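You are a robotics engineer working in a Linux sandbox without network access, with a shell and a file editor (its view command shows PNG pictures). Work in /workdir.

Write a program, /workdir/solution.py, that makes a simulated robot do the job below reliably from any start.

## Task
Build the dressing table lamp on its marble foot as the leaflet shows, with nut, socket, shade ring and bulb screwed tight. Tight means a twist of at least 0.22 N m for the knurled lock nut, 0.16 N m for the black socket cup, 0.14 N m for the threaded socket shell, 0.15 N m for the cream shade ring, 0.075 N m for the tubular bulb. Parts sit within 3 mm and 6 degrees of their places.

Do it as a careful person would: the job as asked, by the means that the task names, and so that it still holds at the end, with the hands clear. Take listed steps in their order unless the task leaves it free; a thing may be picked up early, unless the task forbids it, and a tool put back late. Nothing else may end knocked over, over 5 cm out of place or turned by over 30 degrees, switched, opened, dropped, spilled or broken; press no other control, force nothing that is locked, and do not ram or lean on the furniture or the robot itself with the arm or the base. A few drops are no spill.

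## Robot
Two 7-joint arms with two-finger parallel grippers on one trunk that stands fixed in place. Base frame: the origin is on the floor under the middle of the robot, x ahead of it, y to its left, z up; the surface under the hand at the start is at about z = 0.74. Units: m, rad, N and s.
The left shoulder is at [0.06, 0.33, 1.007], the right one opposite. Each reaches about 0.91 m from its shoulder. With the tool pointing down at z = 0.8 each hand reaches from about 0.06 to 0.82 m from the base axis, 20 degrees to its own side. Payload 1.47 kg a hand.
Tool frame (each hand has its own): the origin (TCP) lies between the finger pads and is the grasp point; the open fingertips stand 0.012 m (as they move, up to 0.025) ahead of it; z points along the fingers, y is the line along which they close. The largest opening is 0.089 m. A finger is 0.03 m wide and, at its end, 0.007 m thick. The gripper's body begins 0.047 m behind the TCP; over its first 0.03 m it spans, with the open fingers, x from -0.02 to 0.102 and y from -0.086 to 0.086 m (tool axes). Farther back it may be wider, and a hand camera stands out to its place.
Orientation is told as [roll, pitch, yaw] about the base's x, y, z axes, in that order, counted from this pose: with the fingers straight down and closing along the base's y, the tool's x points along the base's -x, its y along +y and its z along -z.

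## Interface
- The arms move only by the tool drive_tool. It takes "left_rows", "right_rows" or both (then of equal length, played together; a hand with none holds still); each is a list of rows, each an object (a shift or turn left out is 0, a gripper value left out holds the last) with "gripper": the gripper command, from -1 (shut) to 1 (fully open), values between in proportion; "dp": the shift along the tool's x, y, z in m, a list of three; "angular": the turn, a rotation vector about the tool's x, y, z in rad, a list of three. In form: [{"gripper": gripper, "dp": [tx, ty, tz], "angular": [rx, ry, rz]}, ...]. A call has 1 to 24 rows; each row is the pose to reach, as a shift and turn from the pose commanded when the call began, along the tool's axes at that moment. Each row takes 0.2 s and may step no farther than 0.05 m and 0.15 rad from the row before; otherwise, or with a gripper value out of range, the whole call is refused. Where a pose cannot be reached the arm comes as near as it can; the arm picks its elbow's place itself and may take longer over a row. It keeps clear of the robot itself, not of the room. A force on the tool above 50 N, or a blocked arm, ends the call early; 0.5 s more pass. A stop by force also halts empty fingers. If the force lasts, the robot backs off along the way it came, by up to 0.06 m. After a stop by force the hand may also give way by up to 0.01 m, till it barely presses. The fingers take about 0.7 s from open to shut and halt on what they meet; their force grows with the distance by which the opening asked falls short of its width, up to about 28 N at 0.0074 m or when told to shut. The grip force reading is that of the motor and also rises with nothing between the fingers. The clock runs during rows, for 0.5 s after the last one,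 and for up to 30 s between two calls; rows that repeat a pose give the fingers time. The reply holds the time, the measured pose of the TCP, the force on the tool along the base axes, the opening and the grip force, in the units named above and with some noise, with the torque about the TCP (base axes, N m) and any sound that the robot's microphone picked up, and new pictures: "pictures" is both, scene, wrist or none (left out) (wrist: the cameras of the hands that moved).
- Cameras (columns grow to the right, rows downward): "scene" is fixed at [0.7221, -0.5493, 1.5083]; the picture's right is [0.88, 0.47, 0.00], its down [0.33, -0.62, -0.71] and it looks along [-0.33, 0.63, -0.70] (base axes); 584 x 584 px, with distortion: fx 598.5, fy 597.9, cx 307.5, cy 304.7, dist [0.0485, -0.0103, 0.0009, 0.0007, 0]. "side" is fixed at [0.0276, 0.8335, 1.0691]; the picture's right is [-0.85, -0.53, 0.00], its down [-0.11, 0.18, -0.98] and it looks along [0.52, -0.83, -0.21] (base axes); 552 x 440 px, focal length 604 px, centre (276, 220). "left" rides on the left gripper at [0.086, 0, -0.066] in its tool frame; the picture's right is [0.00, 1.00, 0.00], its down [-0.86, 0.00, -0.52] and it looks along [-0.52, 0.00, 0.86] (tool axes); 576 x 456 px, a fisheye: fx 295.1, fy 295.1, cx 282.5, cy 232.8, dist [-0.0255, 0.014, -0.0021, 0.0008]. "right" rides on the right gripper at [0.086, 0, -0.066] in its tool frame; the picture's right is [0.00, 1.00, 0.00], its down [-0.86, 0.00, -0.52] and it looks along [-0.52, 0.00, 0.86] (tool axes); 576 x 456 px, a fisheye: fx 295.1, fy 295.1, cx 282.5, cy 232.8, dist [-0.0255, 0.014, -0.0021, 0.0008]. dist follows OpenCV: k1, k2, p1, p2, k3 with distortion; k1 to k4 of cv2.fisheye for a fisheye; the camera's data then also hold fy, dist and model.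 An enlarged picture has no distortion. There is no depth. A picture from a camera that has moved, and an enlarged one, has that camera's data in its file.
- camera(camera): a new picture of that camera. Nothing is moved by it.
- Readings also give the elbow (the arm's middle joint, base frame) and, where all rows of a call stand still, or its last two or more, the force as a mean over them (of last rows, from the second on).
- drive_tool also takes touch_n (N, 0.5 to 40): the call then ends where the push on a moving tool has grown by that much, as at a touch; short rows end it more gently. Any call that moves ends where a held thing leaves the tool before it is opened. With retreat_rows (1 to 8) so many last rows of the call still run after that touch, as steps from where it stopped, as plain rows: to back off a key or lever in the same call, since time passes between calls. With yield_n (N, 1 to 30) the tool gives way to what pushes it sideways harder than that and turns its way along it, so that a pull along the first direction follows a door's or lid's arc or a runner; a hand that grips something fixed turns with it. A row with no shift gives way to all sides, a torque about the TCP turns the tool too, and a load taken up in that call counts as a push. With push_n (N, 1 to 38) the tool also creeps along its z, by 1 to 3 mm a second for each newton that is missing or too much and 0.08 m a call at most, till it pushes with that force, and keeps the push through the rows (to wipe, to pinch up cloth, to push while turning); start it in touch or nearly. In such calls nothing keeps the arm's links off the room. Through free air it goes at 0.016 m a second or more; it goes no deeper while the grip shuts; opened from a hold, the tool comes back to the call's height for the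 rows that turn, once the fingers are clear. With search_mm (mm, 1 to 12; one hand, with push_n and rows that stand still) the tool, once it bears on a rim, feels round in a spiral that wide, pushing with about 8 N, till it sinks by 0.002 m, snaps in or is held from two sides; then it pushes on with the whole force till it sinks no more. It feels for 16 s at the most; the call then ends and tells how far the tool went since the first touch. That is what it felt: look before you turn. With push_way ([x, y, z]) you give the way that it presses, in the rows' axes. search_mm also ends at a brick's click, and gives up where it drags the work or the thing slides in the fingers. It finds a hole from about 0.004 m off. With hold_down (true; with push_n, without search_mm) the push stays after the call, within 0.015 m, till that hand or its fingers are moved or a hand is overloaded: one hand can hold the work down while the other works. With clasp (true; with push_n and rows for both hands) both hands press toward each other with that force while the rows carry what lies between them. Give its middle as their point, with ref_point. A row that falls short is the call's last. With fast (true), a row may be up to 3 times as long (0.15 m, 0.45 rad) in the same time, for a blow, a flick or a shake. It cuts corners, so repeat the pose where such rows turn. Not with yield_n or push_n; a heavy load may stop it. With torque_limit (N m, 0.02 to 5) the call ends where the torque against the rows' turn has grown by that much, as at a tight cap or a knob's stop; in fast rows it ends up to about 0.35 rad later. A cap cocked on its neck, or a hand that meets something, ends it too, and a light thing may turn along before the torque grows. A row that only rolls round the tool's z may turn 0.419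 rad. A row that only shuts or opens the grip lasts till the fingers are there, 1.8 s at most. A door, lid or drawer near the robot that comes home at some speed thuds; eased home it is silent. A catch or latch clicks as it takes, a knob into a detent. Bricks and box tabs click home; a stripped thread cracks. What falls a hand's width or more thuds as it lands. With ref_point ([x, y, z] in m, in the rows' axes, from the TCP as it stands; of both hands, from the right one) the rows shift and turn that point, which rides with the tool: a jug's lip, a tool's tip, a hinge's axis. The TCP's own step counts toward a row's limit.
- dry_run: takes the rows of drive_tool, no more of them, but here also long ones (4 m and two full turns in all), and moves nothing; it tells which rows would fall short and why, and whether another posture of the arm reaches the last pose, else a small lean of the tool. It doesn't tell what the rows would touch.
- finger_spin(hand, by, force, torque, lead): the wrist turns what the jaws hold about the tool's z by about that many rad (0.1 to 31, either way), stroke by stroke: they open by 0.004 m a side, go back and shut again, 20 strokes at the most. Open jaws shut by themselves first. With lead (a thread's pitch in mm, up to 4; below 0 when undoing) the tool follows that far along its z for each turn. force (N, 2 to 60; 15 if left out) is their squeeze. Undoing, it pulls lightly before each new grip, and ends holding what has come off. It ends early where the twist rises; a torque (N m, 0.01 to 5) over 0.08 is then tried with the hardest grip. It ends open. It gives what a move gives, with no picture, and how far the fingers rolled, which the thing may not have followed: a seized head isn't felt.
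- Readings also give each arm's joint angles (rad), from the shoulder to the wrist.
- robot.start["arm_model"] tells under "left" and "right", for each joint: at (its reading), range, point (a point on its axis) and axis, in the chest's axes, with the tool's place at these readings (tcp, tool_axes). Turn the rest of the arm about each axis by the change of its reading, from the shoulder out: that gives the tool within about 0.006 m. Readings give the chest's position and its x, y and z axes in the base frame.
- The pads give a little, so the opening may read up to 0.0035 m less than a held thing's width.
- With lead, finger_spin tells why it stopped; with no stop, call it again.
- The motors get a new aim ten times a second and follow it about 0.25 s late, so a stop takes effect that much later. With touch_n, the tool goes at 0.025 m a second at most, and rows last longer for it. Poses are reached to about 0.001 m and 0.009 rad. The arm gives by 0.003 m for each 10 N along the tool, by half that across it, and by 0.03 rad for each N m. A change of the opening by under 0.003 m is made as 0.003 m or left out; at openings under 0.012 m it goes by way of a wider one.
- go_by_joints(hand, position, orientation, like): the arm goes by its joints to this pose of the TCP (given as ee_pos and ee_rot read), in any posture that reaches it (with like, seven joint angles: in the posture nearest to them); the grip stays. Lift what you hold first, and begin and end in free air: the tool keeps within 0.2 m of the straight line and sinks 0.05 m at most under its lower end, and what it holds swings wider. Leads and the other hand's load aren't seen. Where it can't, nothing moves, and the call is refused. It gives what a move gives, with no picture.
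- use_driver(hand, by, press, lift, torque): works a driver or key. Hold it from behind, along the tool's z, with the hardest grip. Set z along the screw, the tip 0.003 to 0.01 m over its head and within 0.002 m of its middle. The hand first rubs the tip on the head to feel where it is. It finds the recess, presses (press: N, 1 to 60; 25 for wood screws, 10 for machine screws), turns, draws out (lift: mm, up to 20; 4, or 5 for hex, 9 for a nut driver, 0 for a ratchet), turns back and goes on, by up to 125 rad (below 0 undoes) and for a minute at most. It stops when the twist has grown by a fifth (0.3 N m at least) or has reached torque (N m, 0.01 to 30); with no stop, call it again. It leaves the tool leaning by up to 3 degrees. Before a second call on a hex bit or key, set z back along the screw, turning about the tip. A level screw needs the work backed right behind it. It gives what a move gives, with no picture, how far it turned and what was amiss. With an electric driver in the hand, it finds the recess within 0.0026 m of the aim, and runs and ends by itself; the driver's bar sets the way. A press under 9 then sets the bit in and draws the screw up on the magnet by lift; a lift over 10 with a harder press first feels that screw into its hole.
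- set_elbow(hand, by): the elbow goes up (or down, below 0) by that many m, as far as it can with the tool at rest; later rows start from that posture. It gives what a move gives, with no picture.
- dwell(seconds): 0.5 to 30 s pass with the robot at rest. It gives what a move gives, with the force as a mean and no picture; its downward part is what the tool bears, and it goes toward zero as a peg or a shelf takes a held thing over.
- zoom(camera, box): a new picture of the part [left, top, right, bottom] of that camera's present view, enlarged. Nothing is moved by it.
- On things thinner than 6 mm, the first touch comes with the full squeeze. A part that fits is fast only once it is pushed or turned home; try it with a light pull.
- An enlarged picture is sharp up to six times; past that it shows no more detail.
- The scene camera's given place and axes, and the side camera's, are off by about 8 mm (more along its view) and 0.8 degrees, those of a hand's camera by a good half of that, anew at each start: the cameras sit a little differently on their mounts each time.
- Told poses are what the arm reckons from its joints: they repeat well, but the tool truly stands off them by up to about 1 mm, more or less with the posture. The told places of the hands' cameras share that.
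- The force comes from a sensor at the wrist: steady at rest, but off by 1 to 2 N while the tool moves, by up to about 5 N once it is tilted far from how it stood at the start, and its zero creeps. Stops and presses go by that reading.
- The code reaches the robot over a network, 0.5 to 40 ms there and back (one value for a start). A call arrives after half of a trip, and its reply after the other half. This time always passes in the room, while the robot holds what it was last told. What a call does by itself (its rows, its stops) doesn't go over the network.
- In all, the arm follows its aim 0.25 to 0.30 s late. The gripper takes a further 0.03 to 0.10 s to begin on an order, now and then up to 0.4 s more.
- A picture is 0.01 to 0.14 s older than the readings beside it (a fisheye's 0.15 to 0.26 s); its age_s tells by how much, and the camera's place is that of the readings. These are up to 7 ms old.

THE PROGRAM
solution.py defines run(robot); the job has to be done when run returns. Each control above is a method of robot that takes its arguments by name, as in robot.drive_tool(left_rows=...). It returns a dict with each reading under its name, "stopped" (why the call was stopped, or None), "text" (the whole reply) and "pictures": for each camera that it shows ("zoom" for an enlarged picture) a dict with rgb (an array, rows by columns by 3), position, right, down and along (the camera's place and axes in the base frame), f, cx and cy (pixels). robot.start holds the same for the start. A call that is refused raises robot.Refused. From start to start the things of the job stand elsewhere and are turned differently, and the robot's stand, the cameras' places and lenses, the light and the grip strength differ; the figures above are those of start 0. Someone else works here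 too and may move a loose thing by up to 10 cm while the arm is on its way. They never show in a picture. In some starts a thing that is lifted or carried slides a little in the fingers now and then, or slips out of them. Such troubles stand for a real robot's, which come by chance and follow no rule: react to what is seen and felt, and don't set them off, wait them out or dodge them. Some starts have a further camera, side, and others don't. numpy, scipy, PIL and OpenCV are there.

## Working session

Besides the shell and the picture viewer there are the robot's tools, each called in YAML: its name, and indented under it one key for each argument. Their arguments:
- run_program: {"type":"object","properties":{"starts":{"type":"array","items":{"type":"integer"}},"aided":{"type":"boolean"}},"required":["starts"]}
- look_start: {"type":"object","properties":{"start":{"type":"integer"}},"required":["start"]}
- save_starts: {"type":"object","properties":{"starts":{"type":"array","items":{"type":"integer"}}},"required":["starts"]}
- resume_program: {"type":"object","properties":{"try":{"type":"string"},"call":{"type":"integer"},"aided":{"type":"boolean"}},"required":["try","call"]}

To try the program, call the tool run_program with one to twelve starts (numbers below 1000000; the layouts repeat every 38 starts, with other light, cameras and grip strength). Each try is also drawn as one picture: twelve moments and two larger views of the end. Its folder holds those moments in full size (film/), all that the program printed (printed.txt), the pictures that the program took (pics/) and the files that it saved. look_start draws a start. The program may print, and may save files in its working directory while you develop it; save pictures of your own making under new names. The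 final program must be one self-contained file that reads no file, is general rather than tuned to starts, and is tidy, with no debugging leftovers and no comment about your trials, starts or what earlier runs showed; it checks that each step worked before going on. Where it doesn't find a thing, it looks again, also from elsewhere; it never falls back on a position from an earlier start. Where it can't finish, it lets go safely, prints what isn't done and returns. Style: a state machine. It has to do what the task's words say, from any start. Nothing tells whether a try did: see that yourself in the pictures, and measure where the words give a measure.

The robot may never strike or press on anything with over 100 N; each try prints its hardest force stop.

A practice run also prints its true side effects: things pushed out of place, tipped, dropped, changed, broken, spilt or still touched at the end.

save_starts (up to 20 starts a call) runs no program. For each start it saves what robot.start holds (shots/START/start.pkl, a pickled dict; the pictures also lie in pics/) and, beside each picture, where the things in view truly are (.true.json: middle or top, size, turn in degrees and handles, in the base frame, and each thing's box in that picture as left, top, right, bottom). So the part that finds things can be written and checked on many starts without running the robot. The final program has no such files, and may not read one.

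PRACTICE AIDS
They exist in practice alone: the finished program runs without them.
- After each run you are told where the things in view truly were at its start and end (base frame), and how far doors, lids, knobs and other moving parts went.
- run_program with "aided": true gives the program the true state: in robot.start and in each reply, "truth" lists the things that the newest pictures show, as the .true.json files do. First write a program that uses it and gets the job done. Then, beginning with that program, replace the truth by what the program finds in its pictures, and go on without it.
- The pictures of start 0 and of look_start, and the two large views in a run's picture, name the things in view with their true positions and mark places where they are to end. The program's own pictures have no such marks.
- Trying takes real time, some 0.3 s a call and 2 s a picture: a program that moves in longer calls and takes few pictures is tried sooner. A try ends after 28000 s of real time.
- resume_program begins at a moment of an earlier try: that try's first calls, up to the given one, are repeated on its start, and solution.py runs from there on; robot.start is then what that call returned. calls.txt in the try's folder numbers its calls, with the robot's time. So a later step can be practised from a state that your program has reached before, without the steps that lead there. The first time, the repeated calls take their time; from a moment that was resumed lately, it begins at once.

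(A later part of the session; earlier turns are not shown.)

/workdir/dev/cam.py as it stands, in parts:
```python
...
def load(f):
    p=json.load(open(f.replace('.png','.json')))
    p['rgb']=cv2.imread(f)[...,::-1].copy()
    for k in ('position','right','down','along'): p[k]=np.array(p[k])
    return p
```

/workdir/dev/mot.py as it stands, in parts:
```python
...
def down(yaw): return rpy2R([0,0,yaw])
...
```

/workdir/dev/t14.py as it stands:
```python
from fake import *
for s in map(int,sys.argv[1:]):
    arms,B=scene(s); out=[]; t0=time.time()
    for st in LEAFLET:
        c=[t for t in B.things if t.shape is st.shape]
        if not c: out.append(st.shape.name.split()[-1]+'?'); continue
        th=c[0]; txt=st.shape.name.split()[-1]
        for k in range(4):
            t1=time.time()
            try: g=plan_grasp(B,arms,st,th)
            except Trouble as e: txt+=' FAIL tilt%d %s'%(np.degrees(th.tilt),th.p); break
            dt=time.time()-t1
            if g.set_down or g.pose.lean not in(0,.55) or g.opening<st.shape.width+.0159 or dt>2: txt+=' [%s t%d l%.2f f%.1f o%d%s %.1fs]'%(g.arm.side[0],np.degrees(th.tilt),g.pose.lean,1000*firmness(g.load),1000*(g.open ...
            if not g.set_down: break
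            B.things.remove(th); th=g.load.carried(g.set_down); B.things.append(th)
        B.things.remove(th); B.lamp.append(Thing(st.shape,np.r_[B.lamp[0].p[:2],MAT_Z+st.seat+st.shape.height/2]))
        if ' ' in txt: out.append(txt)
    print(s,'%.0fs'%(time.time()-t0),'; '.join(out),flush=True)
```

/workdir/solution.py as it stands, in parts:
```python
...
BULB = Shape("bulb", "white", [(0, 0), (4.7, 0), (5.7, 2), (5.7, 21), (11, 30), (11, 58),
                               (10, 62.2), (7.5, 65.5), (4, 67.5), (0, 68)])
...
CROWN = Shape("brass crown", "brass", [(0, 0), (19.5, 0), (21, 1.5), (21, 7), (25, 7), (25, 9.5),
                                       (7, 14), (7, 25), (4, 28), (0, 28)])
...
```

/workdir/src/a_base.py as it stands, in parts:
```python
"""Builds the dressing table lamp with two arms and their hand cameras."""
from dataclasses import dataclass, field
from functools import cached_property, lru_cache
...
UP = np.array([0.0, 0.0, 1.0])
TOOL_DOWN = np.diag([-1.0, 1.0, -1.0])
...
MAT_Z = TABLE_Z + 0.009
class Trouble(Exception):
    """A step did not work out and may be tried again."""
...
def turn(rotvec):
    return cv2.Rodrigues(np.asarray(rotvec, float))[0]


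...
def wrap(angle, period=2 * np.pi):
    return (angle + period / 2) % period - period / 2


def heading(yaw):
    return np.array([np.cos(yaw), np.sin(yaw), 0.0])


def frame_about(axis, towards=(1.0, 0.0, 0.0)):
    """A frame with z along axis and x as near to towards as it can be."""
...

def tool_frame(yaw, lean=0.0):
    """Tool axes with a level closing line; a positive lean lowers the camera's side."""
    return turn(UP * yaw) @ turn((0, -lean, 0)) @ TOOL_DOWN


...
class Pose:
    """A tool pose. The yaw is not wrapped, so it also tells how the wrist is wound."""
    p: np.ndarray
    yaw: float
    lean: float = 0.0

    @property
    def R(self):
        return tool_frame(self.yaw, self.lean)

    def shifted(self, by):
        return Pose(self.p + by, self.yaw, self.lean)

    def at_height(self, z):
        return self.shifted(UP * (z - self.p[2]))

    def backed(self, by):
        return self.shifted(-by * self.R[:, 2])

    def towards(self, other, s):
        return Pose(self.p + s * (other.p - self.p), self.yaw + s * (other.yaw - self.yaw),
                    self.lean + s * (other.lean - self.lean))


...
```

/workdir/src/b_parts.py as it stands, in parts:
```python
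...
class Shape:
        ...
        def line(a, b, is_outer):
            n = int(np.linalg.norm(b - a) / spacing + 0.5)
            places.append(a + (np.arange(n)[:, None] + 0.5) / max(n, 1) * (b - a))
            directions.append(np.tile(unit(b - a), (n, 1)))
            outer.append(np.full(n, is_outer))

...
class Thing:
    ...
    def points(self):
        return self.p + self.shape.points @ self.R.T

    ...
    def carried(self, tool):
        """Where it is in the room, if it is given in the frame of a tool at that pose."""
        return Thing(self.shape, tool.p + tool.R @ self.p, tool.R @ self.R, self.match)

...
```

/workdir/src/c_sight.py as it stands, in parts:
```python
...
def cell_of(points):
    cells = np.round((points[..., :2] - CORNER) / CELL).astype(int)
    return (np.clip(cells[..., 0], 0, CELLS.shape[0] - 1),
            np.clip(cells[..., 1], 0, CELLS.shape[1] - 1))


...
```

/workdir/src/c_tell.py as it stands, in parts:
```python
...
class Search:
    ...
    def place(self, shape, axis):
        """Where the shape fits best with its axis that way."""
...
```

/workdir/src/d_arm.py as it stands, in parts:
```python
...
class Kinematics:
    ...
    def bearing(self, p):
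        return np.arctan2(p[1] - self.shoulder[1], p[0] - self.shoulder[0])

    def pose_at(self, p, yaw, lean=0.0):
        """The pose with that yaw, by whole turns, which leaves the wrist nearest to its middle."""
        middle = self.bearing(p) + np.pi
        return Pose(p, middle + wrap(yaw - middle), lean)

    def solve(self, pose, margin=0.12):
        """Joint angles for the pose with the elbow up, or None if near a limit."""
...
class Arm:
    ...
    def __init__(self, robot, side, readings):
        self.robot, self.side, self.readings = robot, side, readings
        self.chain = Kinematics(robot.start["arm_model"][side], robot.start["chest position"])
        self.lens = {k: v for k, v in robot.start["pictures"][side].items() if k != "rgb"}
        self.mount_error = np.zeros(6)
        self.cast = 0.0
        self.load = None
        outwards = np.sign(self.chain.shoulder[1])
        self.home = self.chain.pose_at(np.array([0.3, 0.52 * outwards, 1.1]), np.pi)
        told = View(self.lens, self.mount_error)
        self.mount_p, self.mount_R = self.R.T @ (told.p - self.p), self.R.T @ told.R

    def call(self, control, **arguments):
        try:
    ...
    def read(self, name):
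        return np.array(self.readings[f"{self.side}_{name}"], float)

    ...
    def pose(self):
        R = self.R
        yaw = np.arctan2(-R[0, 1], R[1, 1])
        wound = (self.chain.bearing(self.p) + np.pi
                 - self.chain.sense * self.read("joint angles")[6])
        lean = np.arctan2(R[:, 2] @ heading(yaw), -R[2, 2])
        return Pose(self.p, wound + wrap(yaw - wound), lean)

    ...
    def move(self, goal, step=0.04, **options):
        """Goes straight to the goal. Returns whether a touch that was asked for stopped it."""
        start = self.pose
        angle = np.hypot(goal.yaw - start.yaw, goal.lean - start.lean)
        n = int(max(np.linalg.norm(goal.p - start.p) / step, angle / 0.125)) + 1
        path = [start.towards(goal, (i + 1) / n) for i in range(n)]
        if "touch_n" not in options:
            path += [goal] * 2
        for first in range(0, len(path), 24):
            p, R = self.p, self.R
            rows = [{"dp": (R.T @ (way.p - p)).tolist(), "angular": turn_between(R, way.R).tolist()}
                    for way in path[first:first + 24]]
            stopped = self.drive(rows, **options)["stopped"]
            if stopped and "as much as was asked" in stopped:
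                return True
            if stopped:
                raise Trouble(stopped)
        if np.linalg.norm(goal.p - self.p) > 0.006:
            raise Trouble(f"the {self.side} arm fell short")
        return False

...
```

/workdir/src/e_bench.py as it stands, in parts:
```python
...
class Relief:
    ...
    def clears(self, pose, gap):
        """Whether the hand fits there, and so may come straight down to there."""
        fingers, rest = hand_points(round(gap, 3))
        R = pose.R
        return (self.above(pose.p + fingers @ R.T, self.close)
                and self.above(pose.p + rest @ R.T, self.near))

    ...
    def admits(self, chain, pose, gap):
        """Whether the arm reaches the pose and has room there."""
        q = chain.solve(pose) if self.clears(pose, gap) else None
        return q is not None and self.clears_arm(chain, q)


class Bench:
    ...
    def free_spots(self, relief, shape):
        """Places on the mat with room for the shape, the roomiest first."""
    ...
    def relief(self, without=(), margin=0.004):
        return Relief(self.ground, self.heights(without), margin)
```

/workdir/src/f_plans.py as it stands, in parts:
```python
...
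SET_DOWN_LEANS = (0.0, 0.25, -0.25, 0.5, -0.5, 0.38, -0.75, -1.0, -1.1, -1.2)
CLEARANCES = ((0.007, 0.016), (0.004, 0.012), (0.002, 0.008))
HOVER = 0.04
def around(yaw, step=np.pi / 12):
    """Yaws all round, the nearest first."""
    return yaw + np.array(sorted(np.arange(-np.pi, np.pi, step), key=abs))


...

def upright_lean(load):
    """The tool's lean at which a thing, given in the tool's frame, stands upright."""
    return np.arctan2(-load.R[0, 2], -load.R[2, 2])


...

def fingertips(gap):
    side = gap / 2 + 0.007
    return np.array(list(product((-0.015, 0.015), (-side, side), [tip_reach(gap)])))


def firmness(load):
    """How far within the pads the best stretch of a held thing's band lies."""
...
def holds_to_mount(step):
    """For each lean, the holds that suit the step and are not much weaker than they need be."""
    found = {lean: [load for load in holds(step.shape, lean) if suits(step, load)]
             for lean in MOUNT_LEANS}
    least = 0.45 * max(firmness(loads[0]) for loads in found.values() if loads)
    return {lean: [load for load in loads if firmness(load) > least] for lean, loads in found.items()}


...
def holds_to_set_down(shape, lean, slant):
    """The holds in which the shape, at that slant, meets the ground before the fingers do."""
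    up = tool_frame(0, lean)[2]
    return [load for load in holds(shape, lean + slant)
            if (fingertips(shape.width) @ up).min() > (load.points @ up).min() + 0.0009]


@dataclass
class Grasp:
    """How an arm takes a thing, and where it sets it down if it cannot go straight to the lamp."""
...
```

```bash
cd /workdir && python3 - <<'EOF'
p='src/a_base.py'; s=open(p).read()
s=s.replace("from dataclasses import dataclass, field","from dataclasses import dataclass, field, replace\nfrom enum import Enum, auto")
s=s.replace('''def tool_frame(yaw, lean=0.0):
    """Tool axes with a level closing line; a positive lean lowers the camera's side."""
    return turn(UP * yaw) @ turn((0, -lean, 0)) @ TOOL_DOWN
''','''def tool_frame(yaw, lean=0.0, roll=0.0):
    """Tool axes: a positive lean lowers the camera's side, a roll tilts the closing line."""
    return turn(UP * yaw) @ turn((0, -lean, 0)) @ turn((roll, 0, 0)) @ TOOL_DOWN


def attitude_of(R):
    """The yaw, lean and roll of tool axes."""
    return np.array([np.arctan2(-R[1, 0], -R[0, 0]), -np.arcsin(np.clip(R[2, 0], -1, 1)),
                     np.arctan2(R[2, 1], -R[2, 2])])
''')
s=s.replace('''    lean: float = 0.0

    @property
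    def R(self):
        return tool_frame(self.yaw, self.lean)

    def shifted(self, by):
        return Pose(self.p + by, self.yaw, self.lean)
''','''    lean: float = 0.0
    roll: float = 0.0

    @property
    def attitude(self):
        return np.array([self.yaw, self.lean, self.roll])

    @property
    def R(self):
        return tool_frame(*self.attitude)

    def shifted(self, by):
        return replace(self, p=self.p + by)
''')
s=s.replace('''        return Pose(self.p + s * (other.p - self.p), self.yaw + s * (other.yaw - self.yaw),
                    self.lean + s * (other.lean - self.lean))
''','''        return Pose(self.p + s * (other.p - self.p),
                    *self.attitude + s * (other.attitude - self.attitude))
''')
open(p,'w').write(s)

p='src/d_arm.py'; s=open(p).read()
s=s.replace("def pose_at(self, p, yaw, lean=0.0):","def pose_at(self, p, yaw, lean=0.0, roll=0.0):")
s=s.replace("return Pose(p, middle + wrap(yaw - middle), lean)","return Pose(p, middle + wrap(yaw - middle), lean, roll)")
s=s.replace('''        R = self.R
        yaw = np.arctan2(-R[0, 1], R[1, 1])
        wound''','''        yaw, lean, roll = attitude_of(self.R)
        wound''')
s=s.replace('''        lean = np.arctan2(R[:, 2] @ heading(yaw), -R[2, 2])
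        return Pose(self.p, wound + wrap(yaw - wound), lean)''','''        return Pose(self.p, wound + wrap(yaw - wound), lean, roll)''')
s=s.replace("angle = np.hypot(goal.yaw - start.yaw, goal.lean - start.lean)","angle = np.abs(goal.attitude - start.attitude).sum()")
open(p,'w').write(s)

p='src/f_plans.py'; s=open(p).read()
a=s.index('def upright_lean'); b=s.index('def fingertips')
s=s[:a]+'''def uprighting(load):
    """The tool's lean and roll at which a thing, given in the tool's frame, stands upright."""
    return -np.arcsin(load.R[0, 2]), np.arctan2(load.R[1, 2], -load.R[2, 2])


def carrying(arm, load, middle, *attitude):
    """The tool's pose that has the middle of its load at that place."""
    pose = arm.chain.pose_at(middle, *attitude)
    return pose.shifted(-pose.R @ load.p)


def above(pose, thing):
    """The pose, raised till the fingertips are well over the thing."""
    tips = pose.p + fingertips(thing.shape.width) @ pose.R.T
    return pose.shifted(UP * max(0.03, thing.points[:, 2].max() + 0.018 - tips[:, 2].min()))


'''+s[b:]
a=s.index('@dataclass\nclass Grasp')
s=s[:a]+'''def attitudes(thing, upright, yaw):
    """Ways to turn the tool to the thing for holds with that upright lean, the handiest first."""
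    ends = [thing.axis, -thing.axis] if thing.shape.symmetric else [thing.axis]
    frames = [frame_about(end, heading(yaw) if thing.is_flat else UP) for end in ends]
    found = [attitude_of(frame @ tool_frame(spin, upright)) for frame in frames for spin in around(0)]
    return sorted((way for way in found if -1.25 < way[1] < 0.6 and abs(way[2]) < 0.65),
                  key=lambda way: awkwardness(way, yaw))


def awkwardness(attitude, yaw):
    return 0.5 * abs(wrap(attitude[0] - yaw)) + abs(attitude[1]) + 2 * abs(attitude[2])


@dataclass
class Grasp:
    """How an arm takes a thing, and where it sets it down if it cannot go straight to the lamp."""
    arm: Arm
    pose: Pose
    load: Thing
    opening: float
    set_down: Pose = None


class Planner:
    """Finds ways to bring one thing to its place on the lamp, with a given clearance."""

    def __init__(self, bench, arms, step, thing, clearance):
        self.bench, self.arms, self.step = bench, arms, step
        margin, extra = clearance
        self.opening = step.shape.width + extra
        self.relief = bench.relief([thing], margin)
        self.round_lamp = bench.relief([thing, *bench.lamp], margin)

    def nearest_arms(self, p):
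        return sorted(self.arms, key=lambda arm: np.linalg.norm(p - arm.chain.shoulder))

    def seat_poses(self, arm, load, yaws):
        """Poses in which the arm has its load on the lamp, and can come there from above."""
        seat = np.r_[self.bench.lamp[0].p[:2], self.step.rest]
        rise = self.bench.lamp_top + HOVER + self.step.shape.height / 2 - self.step.rest
        for yaw in yaws:
            pose = carrying(arm, load, seat, yaw, *uprighting(load))
            if (self.round_lamp.admits(arm.chain, pose, self.opening)
                    and arm.chain.solve(pose.shifted(UP * rise)) is not None):
                yield pose

    def grasp(self, arm, thing, attitude, loads):
        """The firmest of these holds that the hand has room for, if any."""
        R = tool_frame(*attitude)
        places = thing.p - np.reshape([load.p for load in loads], (-1, 3)) @ R.T
        tips = places[:, None] + fingertips(thing.shape.width) @ R.T
        free = np.all(tips[..., 2] > self.relief.close[cell_of(tips)] + 0.0005, axis=1)
        for i in np.flatnonzero(free)[:50:7]:
            pose = carrying(arm, loads[i], thing.p, *attitude)
            if self.relief.clears(pose, self.opening):
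                return Grasp(arm, pose, loads[i], self.opening)
        return None

    def reaches(self, arm, pose, thing):
        return (self.relief.admits(arm.chain, pose, self.opening)
                and arm.chain.solve(above(pose, thing)) is not None)

    def to_lamp(self, thing):
        """A grasp that takes it straight to the lamp: if it stands, or would not stand set down."""
        if not (thing.is_flat and thing.tilt < 1 or thing.shape is BULB):
            return None
        for (upright, loads), arm in product(holds_to_mount(self.step).items(),
                                             self.nearest_arms(thing.p)):
            for attitude in attitudes(thing, upright, arm.pose.yaw) if loads else []:
                grasp = self.grasp(arm, thing, attitude, loads)
                if grasp and self.reaches(arm, grasp.pose, thing):
                    if any(self.seat_poses(arm, grasp.load, around(attitude[0], np.pi / 6))):
                        return grasp
                    break
        return None

    def shifting_grasps(self, thing, slants):
        """Grasps from which it can be set down at one of these slants, each with the lean for it."""
        options = []
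        for rank, arm in enumerate(self.nearest_arms(thing.p)):
            for lean, slant in product(SET_DOWN_LEANS, slants):
                loads = holds_to_set_down(thing.shape, lean, slant)
                for attitude in attitudes(thing, lean + slant, arm.pose.yaw) if loads else []:
                    grasp = self.grasp(arm, thing, attitude, loads)
                    if grasp:
                        cost = (rank + abs(lean) + awkwardness(attitude, arm.pose.yaw)
                                - 1000 * min(firmness(grasp.load), 0.006))
                        options.append((cost, grasp, lean))
        for _, grasp, lean in sorted(options, key=lambda option: option[0]):
            if self.reaches(grasp.arm, grasp.pose, thing):
                yield grasp, lean

    def set_down_pose(self, arm, load, lean):
        """Where to put the load down at that lean, so that it can be taken on from there."""
        for spot in self.bench.free_spots(self.relief, load.shape):
            for yaw in around(arm.chain.bearing(spot) + np.pi, np.pi / 6):
                pose = carrying(arm, load, spot, yaw, lean)
                pose = pose.shifted(UP * (MAT_Z - load.carried(pose).points[:, 2].min()))
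                placed = load.carried(pose)
                if self.reaches(arm, pose, placed):
                    if self.to_lamp(placed) or (not placed.is_flat
                                                and any(self.shifting_grasps(placed, [0.0]))):
                        return pose
                    break
        return None

    def to_mat(self, thing, slants=(0.0,)):
        """A grasp that takes it to a free spot on the mat, to stand there."""
        for grasp, lean in islice(self.shifting_grasps(thing, slants), 6):
            grasp.set_down = self.set_down_pose(grasp.arm, grasp.load, lean)
            if grasp.set_down:
                return grasp
        return None

    def to_lie(self, thing):
        """A grasp that lays it down where there is room to stand it up."""
        return self.to_mat(thing, (np.pi / 2, -np.pi / 2)) if thing.tilt > 1 else None


def plan_grasp(bench, arms, step, thing):
    """The most direct way with room to spare; the tightest clearance only as a last resort."""
    planners = [Planner(bench, arms, step, thing, clearance) for clearance in CLEARANCES]
    for group in (planners[:-1], planners[-1:]):
        for way, planner in product((Planner.to_lamp, Planner.to_mat, Planner.to_lie), group):
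            grasp = way(planner, thing)
            if grasp:
                return grasp
    raise Trouble(f"no way to take the {thing.shape.name}")
'''
open(p,'w').write(s)
p='dev/t14.py'; s=open(p).read()
s=s.replace("g.pose.lean not in(0,.55)","round(g.pose.lean,2) not in(0,.55)").replace("l%.2f f","l%.2f r%.2f f").replace("g.pose.lean,1000*firm","g.pose.lean,g.pose.roll,1000*firm").replace("if g.set_down or round","if st.shape is CROWN and not g.set_down: break\n            if g.set_down or round")
open(p,'w').write(s)
EOF
export OMP_NUM_THREADS=1 OPENBLAS_NUM_THREADS=1; (timeout 550 python3 dev/t14.py $(seq 0 18) > /tmp/a.txt 2>&1 &  timeout 550 python3 dev/t14.py $(seq 19 37) > /tmp/b.txt 2>&1; wait); cat /tmp/a.txt /tmp/b.txt | sed 's/ o16//g; s/ r-\?0.00//g'
```

```text
0 8s spacer [r t36 l-0.38 f2.4>0.25 0.9s]; core [r t90 l0.47 f6.2>-1.10 0.9s]; dish [r t14 l0.24 r-0.06 f4.8>0.00 1.1s]
1 6s spacer [l t25 l-0.06 f1.9>-0.50 0.2s]; cup [r t180 l0.37 f5.2>-1.20 2.0s] [l t90 l0.37 f8.0>-1.20 0.2s]; dish [r t18 l0.31 f4.8>0.00 0.3s]; ring [r t21 l0.12 f8.3>-0.25 0.7s]; chimney [r t90 l-1.07 f8.7>0.50 0.8s]
2 3s cup [r t180 l-1.07 f5.6>0.50 0.3s] [l t90 l0.47 f7.1>-1.10 0.2s]; crown [r t18 l0.04 r-0.16 f8.7>-0.25 1.0s]
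3 2s 
4 2s dish [r t11 l0.18 r-0.11 f4.8>0.00 0.2s]
5 5s plinth [r t24 l-0.16 r-0.11 f2.0>0.25 0.7s]; ball [l t17 l0.05 f8.8>-0.25 1.0s]; drum [l t25 l0.20 f6.9>-0.25 0.8s]; spacer [l t27 l-0.47 r0.14 f4.1>0.00 0.2s]; ring [r t18 l0.22 r-0.23 f7.9>0.00 0.4s]; chimney [r t90 l0.36 r-0.28 f8.6>-1.20 0.2s]
6 5s cup [r t180 l-1.07 f5.6>0.50 0.3s] [l t90 l0.47 f7.1>-1.10 0.2s]; shell [r t96 l-0.10 f8.6>0.00 2.1s] [l t90 l-1.07 f8.5>0.50 0.2s]; dish [r t0 l0.30 f3.5 0.3s]
7 3s ball [l t17 l-0.20 f8.8>-0.50 0.5s]; spacer [r t50 l-0.39 f1.9>0.50 0.2s]; dish [r t18 l-0.33 f4.8>0.00 0.2s]; crown [l t15 l0.03 f8.4>-0.25 0.5s]
8 3s spacer [l t38 l-0.66 f4.3>0.00 0.2s]; bead [l t22 l-0.10 f7.5>-0.50 0.9s]
9 2s 
10 2s spacer [l t36 l-0.38 f2.4>0.25 0.2s]; cup [r t180 l0.37 f5.2>-1.20 0.4s] [l t90 l0.37 f8.0>-1.20 0.2s]
11 2s ball [l t21 l0.12 f8.7>-0.25 0.4s]; crown [r t27 l-0.01 f8.8>-0.50 0.4s]
12 3s spacer [r t36 l-0.63 f4.3>0.00 0.2s]; dish [r t14 l0.24 f4.8>0.00 0.2s]; ring [r t21 l-0.01 r-0.26 f8.3>0.25 0.3s]; crown [l t26 l-0.03 f8.8>-0.50 0.4s]
13 2s drum [l t18 l-0.19 f6.8>-0.50 0.4s]
14 3s cup [r t180 l0.37 f5.2>-1.20 0.3s] [l t90 l0.37 f8.0>-1.20 0.2s]; core [l t90 l0.47 f6.2>-1.10 0.2s]; bulb [r t0 l0.30 f8.5 0.3s]
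15 2s bead [l t22 l-0.10 f7.5>-0.50 0.3s]; ring [r t19 l0.35 f8.6>0.00 0.3s]
16 3s spacer FAIL tilt50 [0.647  0.133  0.7523]; cup [r t180 l0.37 f5.2>-1.20 0.3s] [l t90 l0.47 f7.1>-1.10 0.2s]; ring [r t15 l0.02 r-0.07 f8.3>-0.25 0.4s]; crown [l t15 l0.03 f8.8>-0.25 0.4s]
17 2s spacer [l t45 l-0.79 f4.3>0.00 0.2s]; dish [r t10 l0.15 r-0.09 f4.8>0.00 0.2s]; crown [l t21 l-0.12 f8.8>-0.50 0.4s]
18 3s drum [l t22 l-0.10 f6.8>-0.50 0.4s]; core [r t90 l0.36 r0.28 f1.0>-1.20 0.2s]; dish [r t0 l0.30 f3.5 0.3s]
19 7s drum [l t21 l-0.00 f7.1>0.38 1.0s]; crown [l t22 l-0.10 f8.8>-0.50 1.2s]
20 5s plinth [r t19 l-0.35 f3.4>0.00 0.7s]; ball [r t24 l-0.42 f8.8>0.00 1.1s]; nut [l t19 l-0.35 f4.8 o15>0.00 0.6s]; chimney [r t90 l-1.07 f8.7>0.50 0.8s]; crown [l t29 l0.01 f8.8>-0.50 0.3s]
21 2s crown [r t21 l0.01 r0.26 f8.8>-0.25 0.4s]
22 6s drum [l t15 l0.03 f7.5>-0.25 0.3s]; spacer [r t50 l-0.89 f4.3>0.00 0.7s]; nut [r t38 l-0.28 f2.8 o15>0.38 0.2s]; cup [r t180 l0.47 f2.0>-1.10 1.9s] [l t90 l0.37 f8.0>-1.20 0.2s]; ring [r t24 l-0.00 r-0.42 f8.6>0.00 0.7s]; chimney [r t90 l0.57 f8.6>-1.00 0.2s]
23 3s ball [l t18 l0.06 f8.8>-0.25 0.4s]; spacer [r t48 l-0.84 f4.3>0.00 0.2s]; chimney [l t90 l0.36 r-0.28 f8.4>-1.20 0.2s]
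24 3s core [r t90 l0.37 f6.7>-1.20 0.6s]; ring [r t18 l0.31 f8.6>0.00 0.3s]; chimney [r t90 l0.36 r-0.28 f8.6>-1.20 0.2s]
25 2s ball [l t25 l-0.06 f8.8>-0.50 0.5s]
26 3s drum [l t25 l-0.05 f6.8>-0.50 0.4s]; ring [r t21 l0.01 r0.26 f8.3>-0.25 0.5s]
27 3s plinth [r t21 l-0.13 f1.2>-0.50 0.2s]; spacer [l t35 l-0.11 f1.9>0.50 0.2s]; bead [l t29 l-0.23 f7.4>-0.75 0.9s]; ring [r t18 l-0.00 r-0.33 f8.4>0.00 0.3s]
28 2s chimney [r t90 l0.32 r-0.55 f4.7>-1.20 0.2s]; crown [r t22 l0.04 r0.28 f8.8>-0.25 0.3s]
29 2s 
30 3s drum [l t25 l-0.06 f6.8>-0.50 0.4s]; dish [r t14 l0.24 r-0.06 f4.8>0.00 0.5s]
31 3s shell [r t18 l0.09 r-0.27 f8.7>0.25 0.9s]; ring [r t19 l-0.00 r-0.35 f8.6>0.00 0.3s]; crown [l t15 l0.03 f8.7>-0.25 0.4s]
32 2s ring [r t14 l-0.00 r-0.26 f8.5>0.00 0.3s]; crown [r t25 l-0.06 r0.11 f8.8>-0.50 0.4s]
33 3s spacer [l t32 l-0.06 r0.14 f1.9>0.50 0.2s]; chimney [r t90 l-1.07 f8.7>0.50 0.3s]; crown [l t19 l0.10 f8.8>-0.25 0.3s]
34 2s spacer [l t47 l-0.30 r0.20 f1.2>0.50 0.2s]; ring [r t21 l-0.00 r-0.37 f8.0>0.00 0.5s]
35 2s bead [l t29 l-0.23 f7.4>-0.75 0.3s]; crown [l t19 l0.05 r0.17 f8.4>-0.25 0.4s]
36 2s spacer [l t36 l-0.25 f2.3>0.38 0.2s]; nut [r t37 l-0.27 f2.8 o15>0.38 0.2s]; shell [r t17 l-0.00 r-0.30 f8.7>0.00 0.3s]
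37 2s chimney [r t90 l0.32 r-0.55 f4.7>-1.20 0.2s]
```

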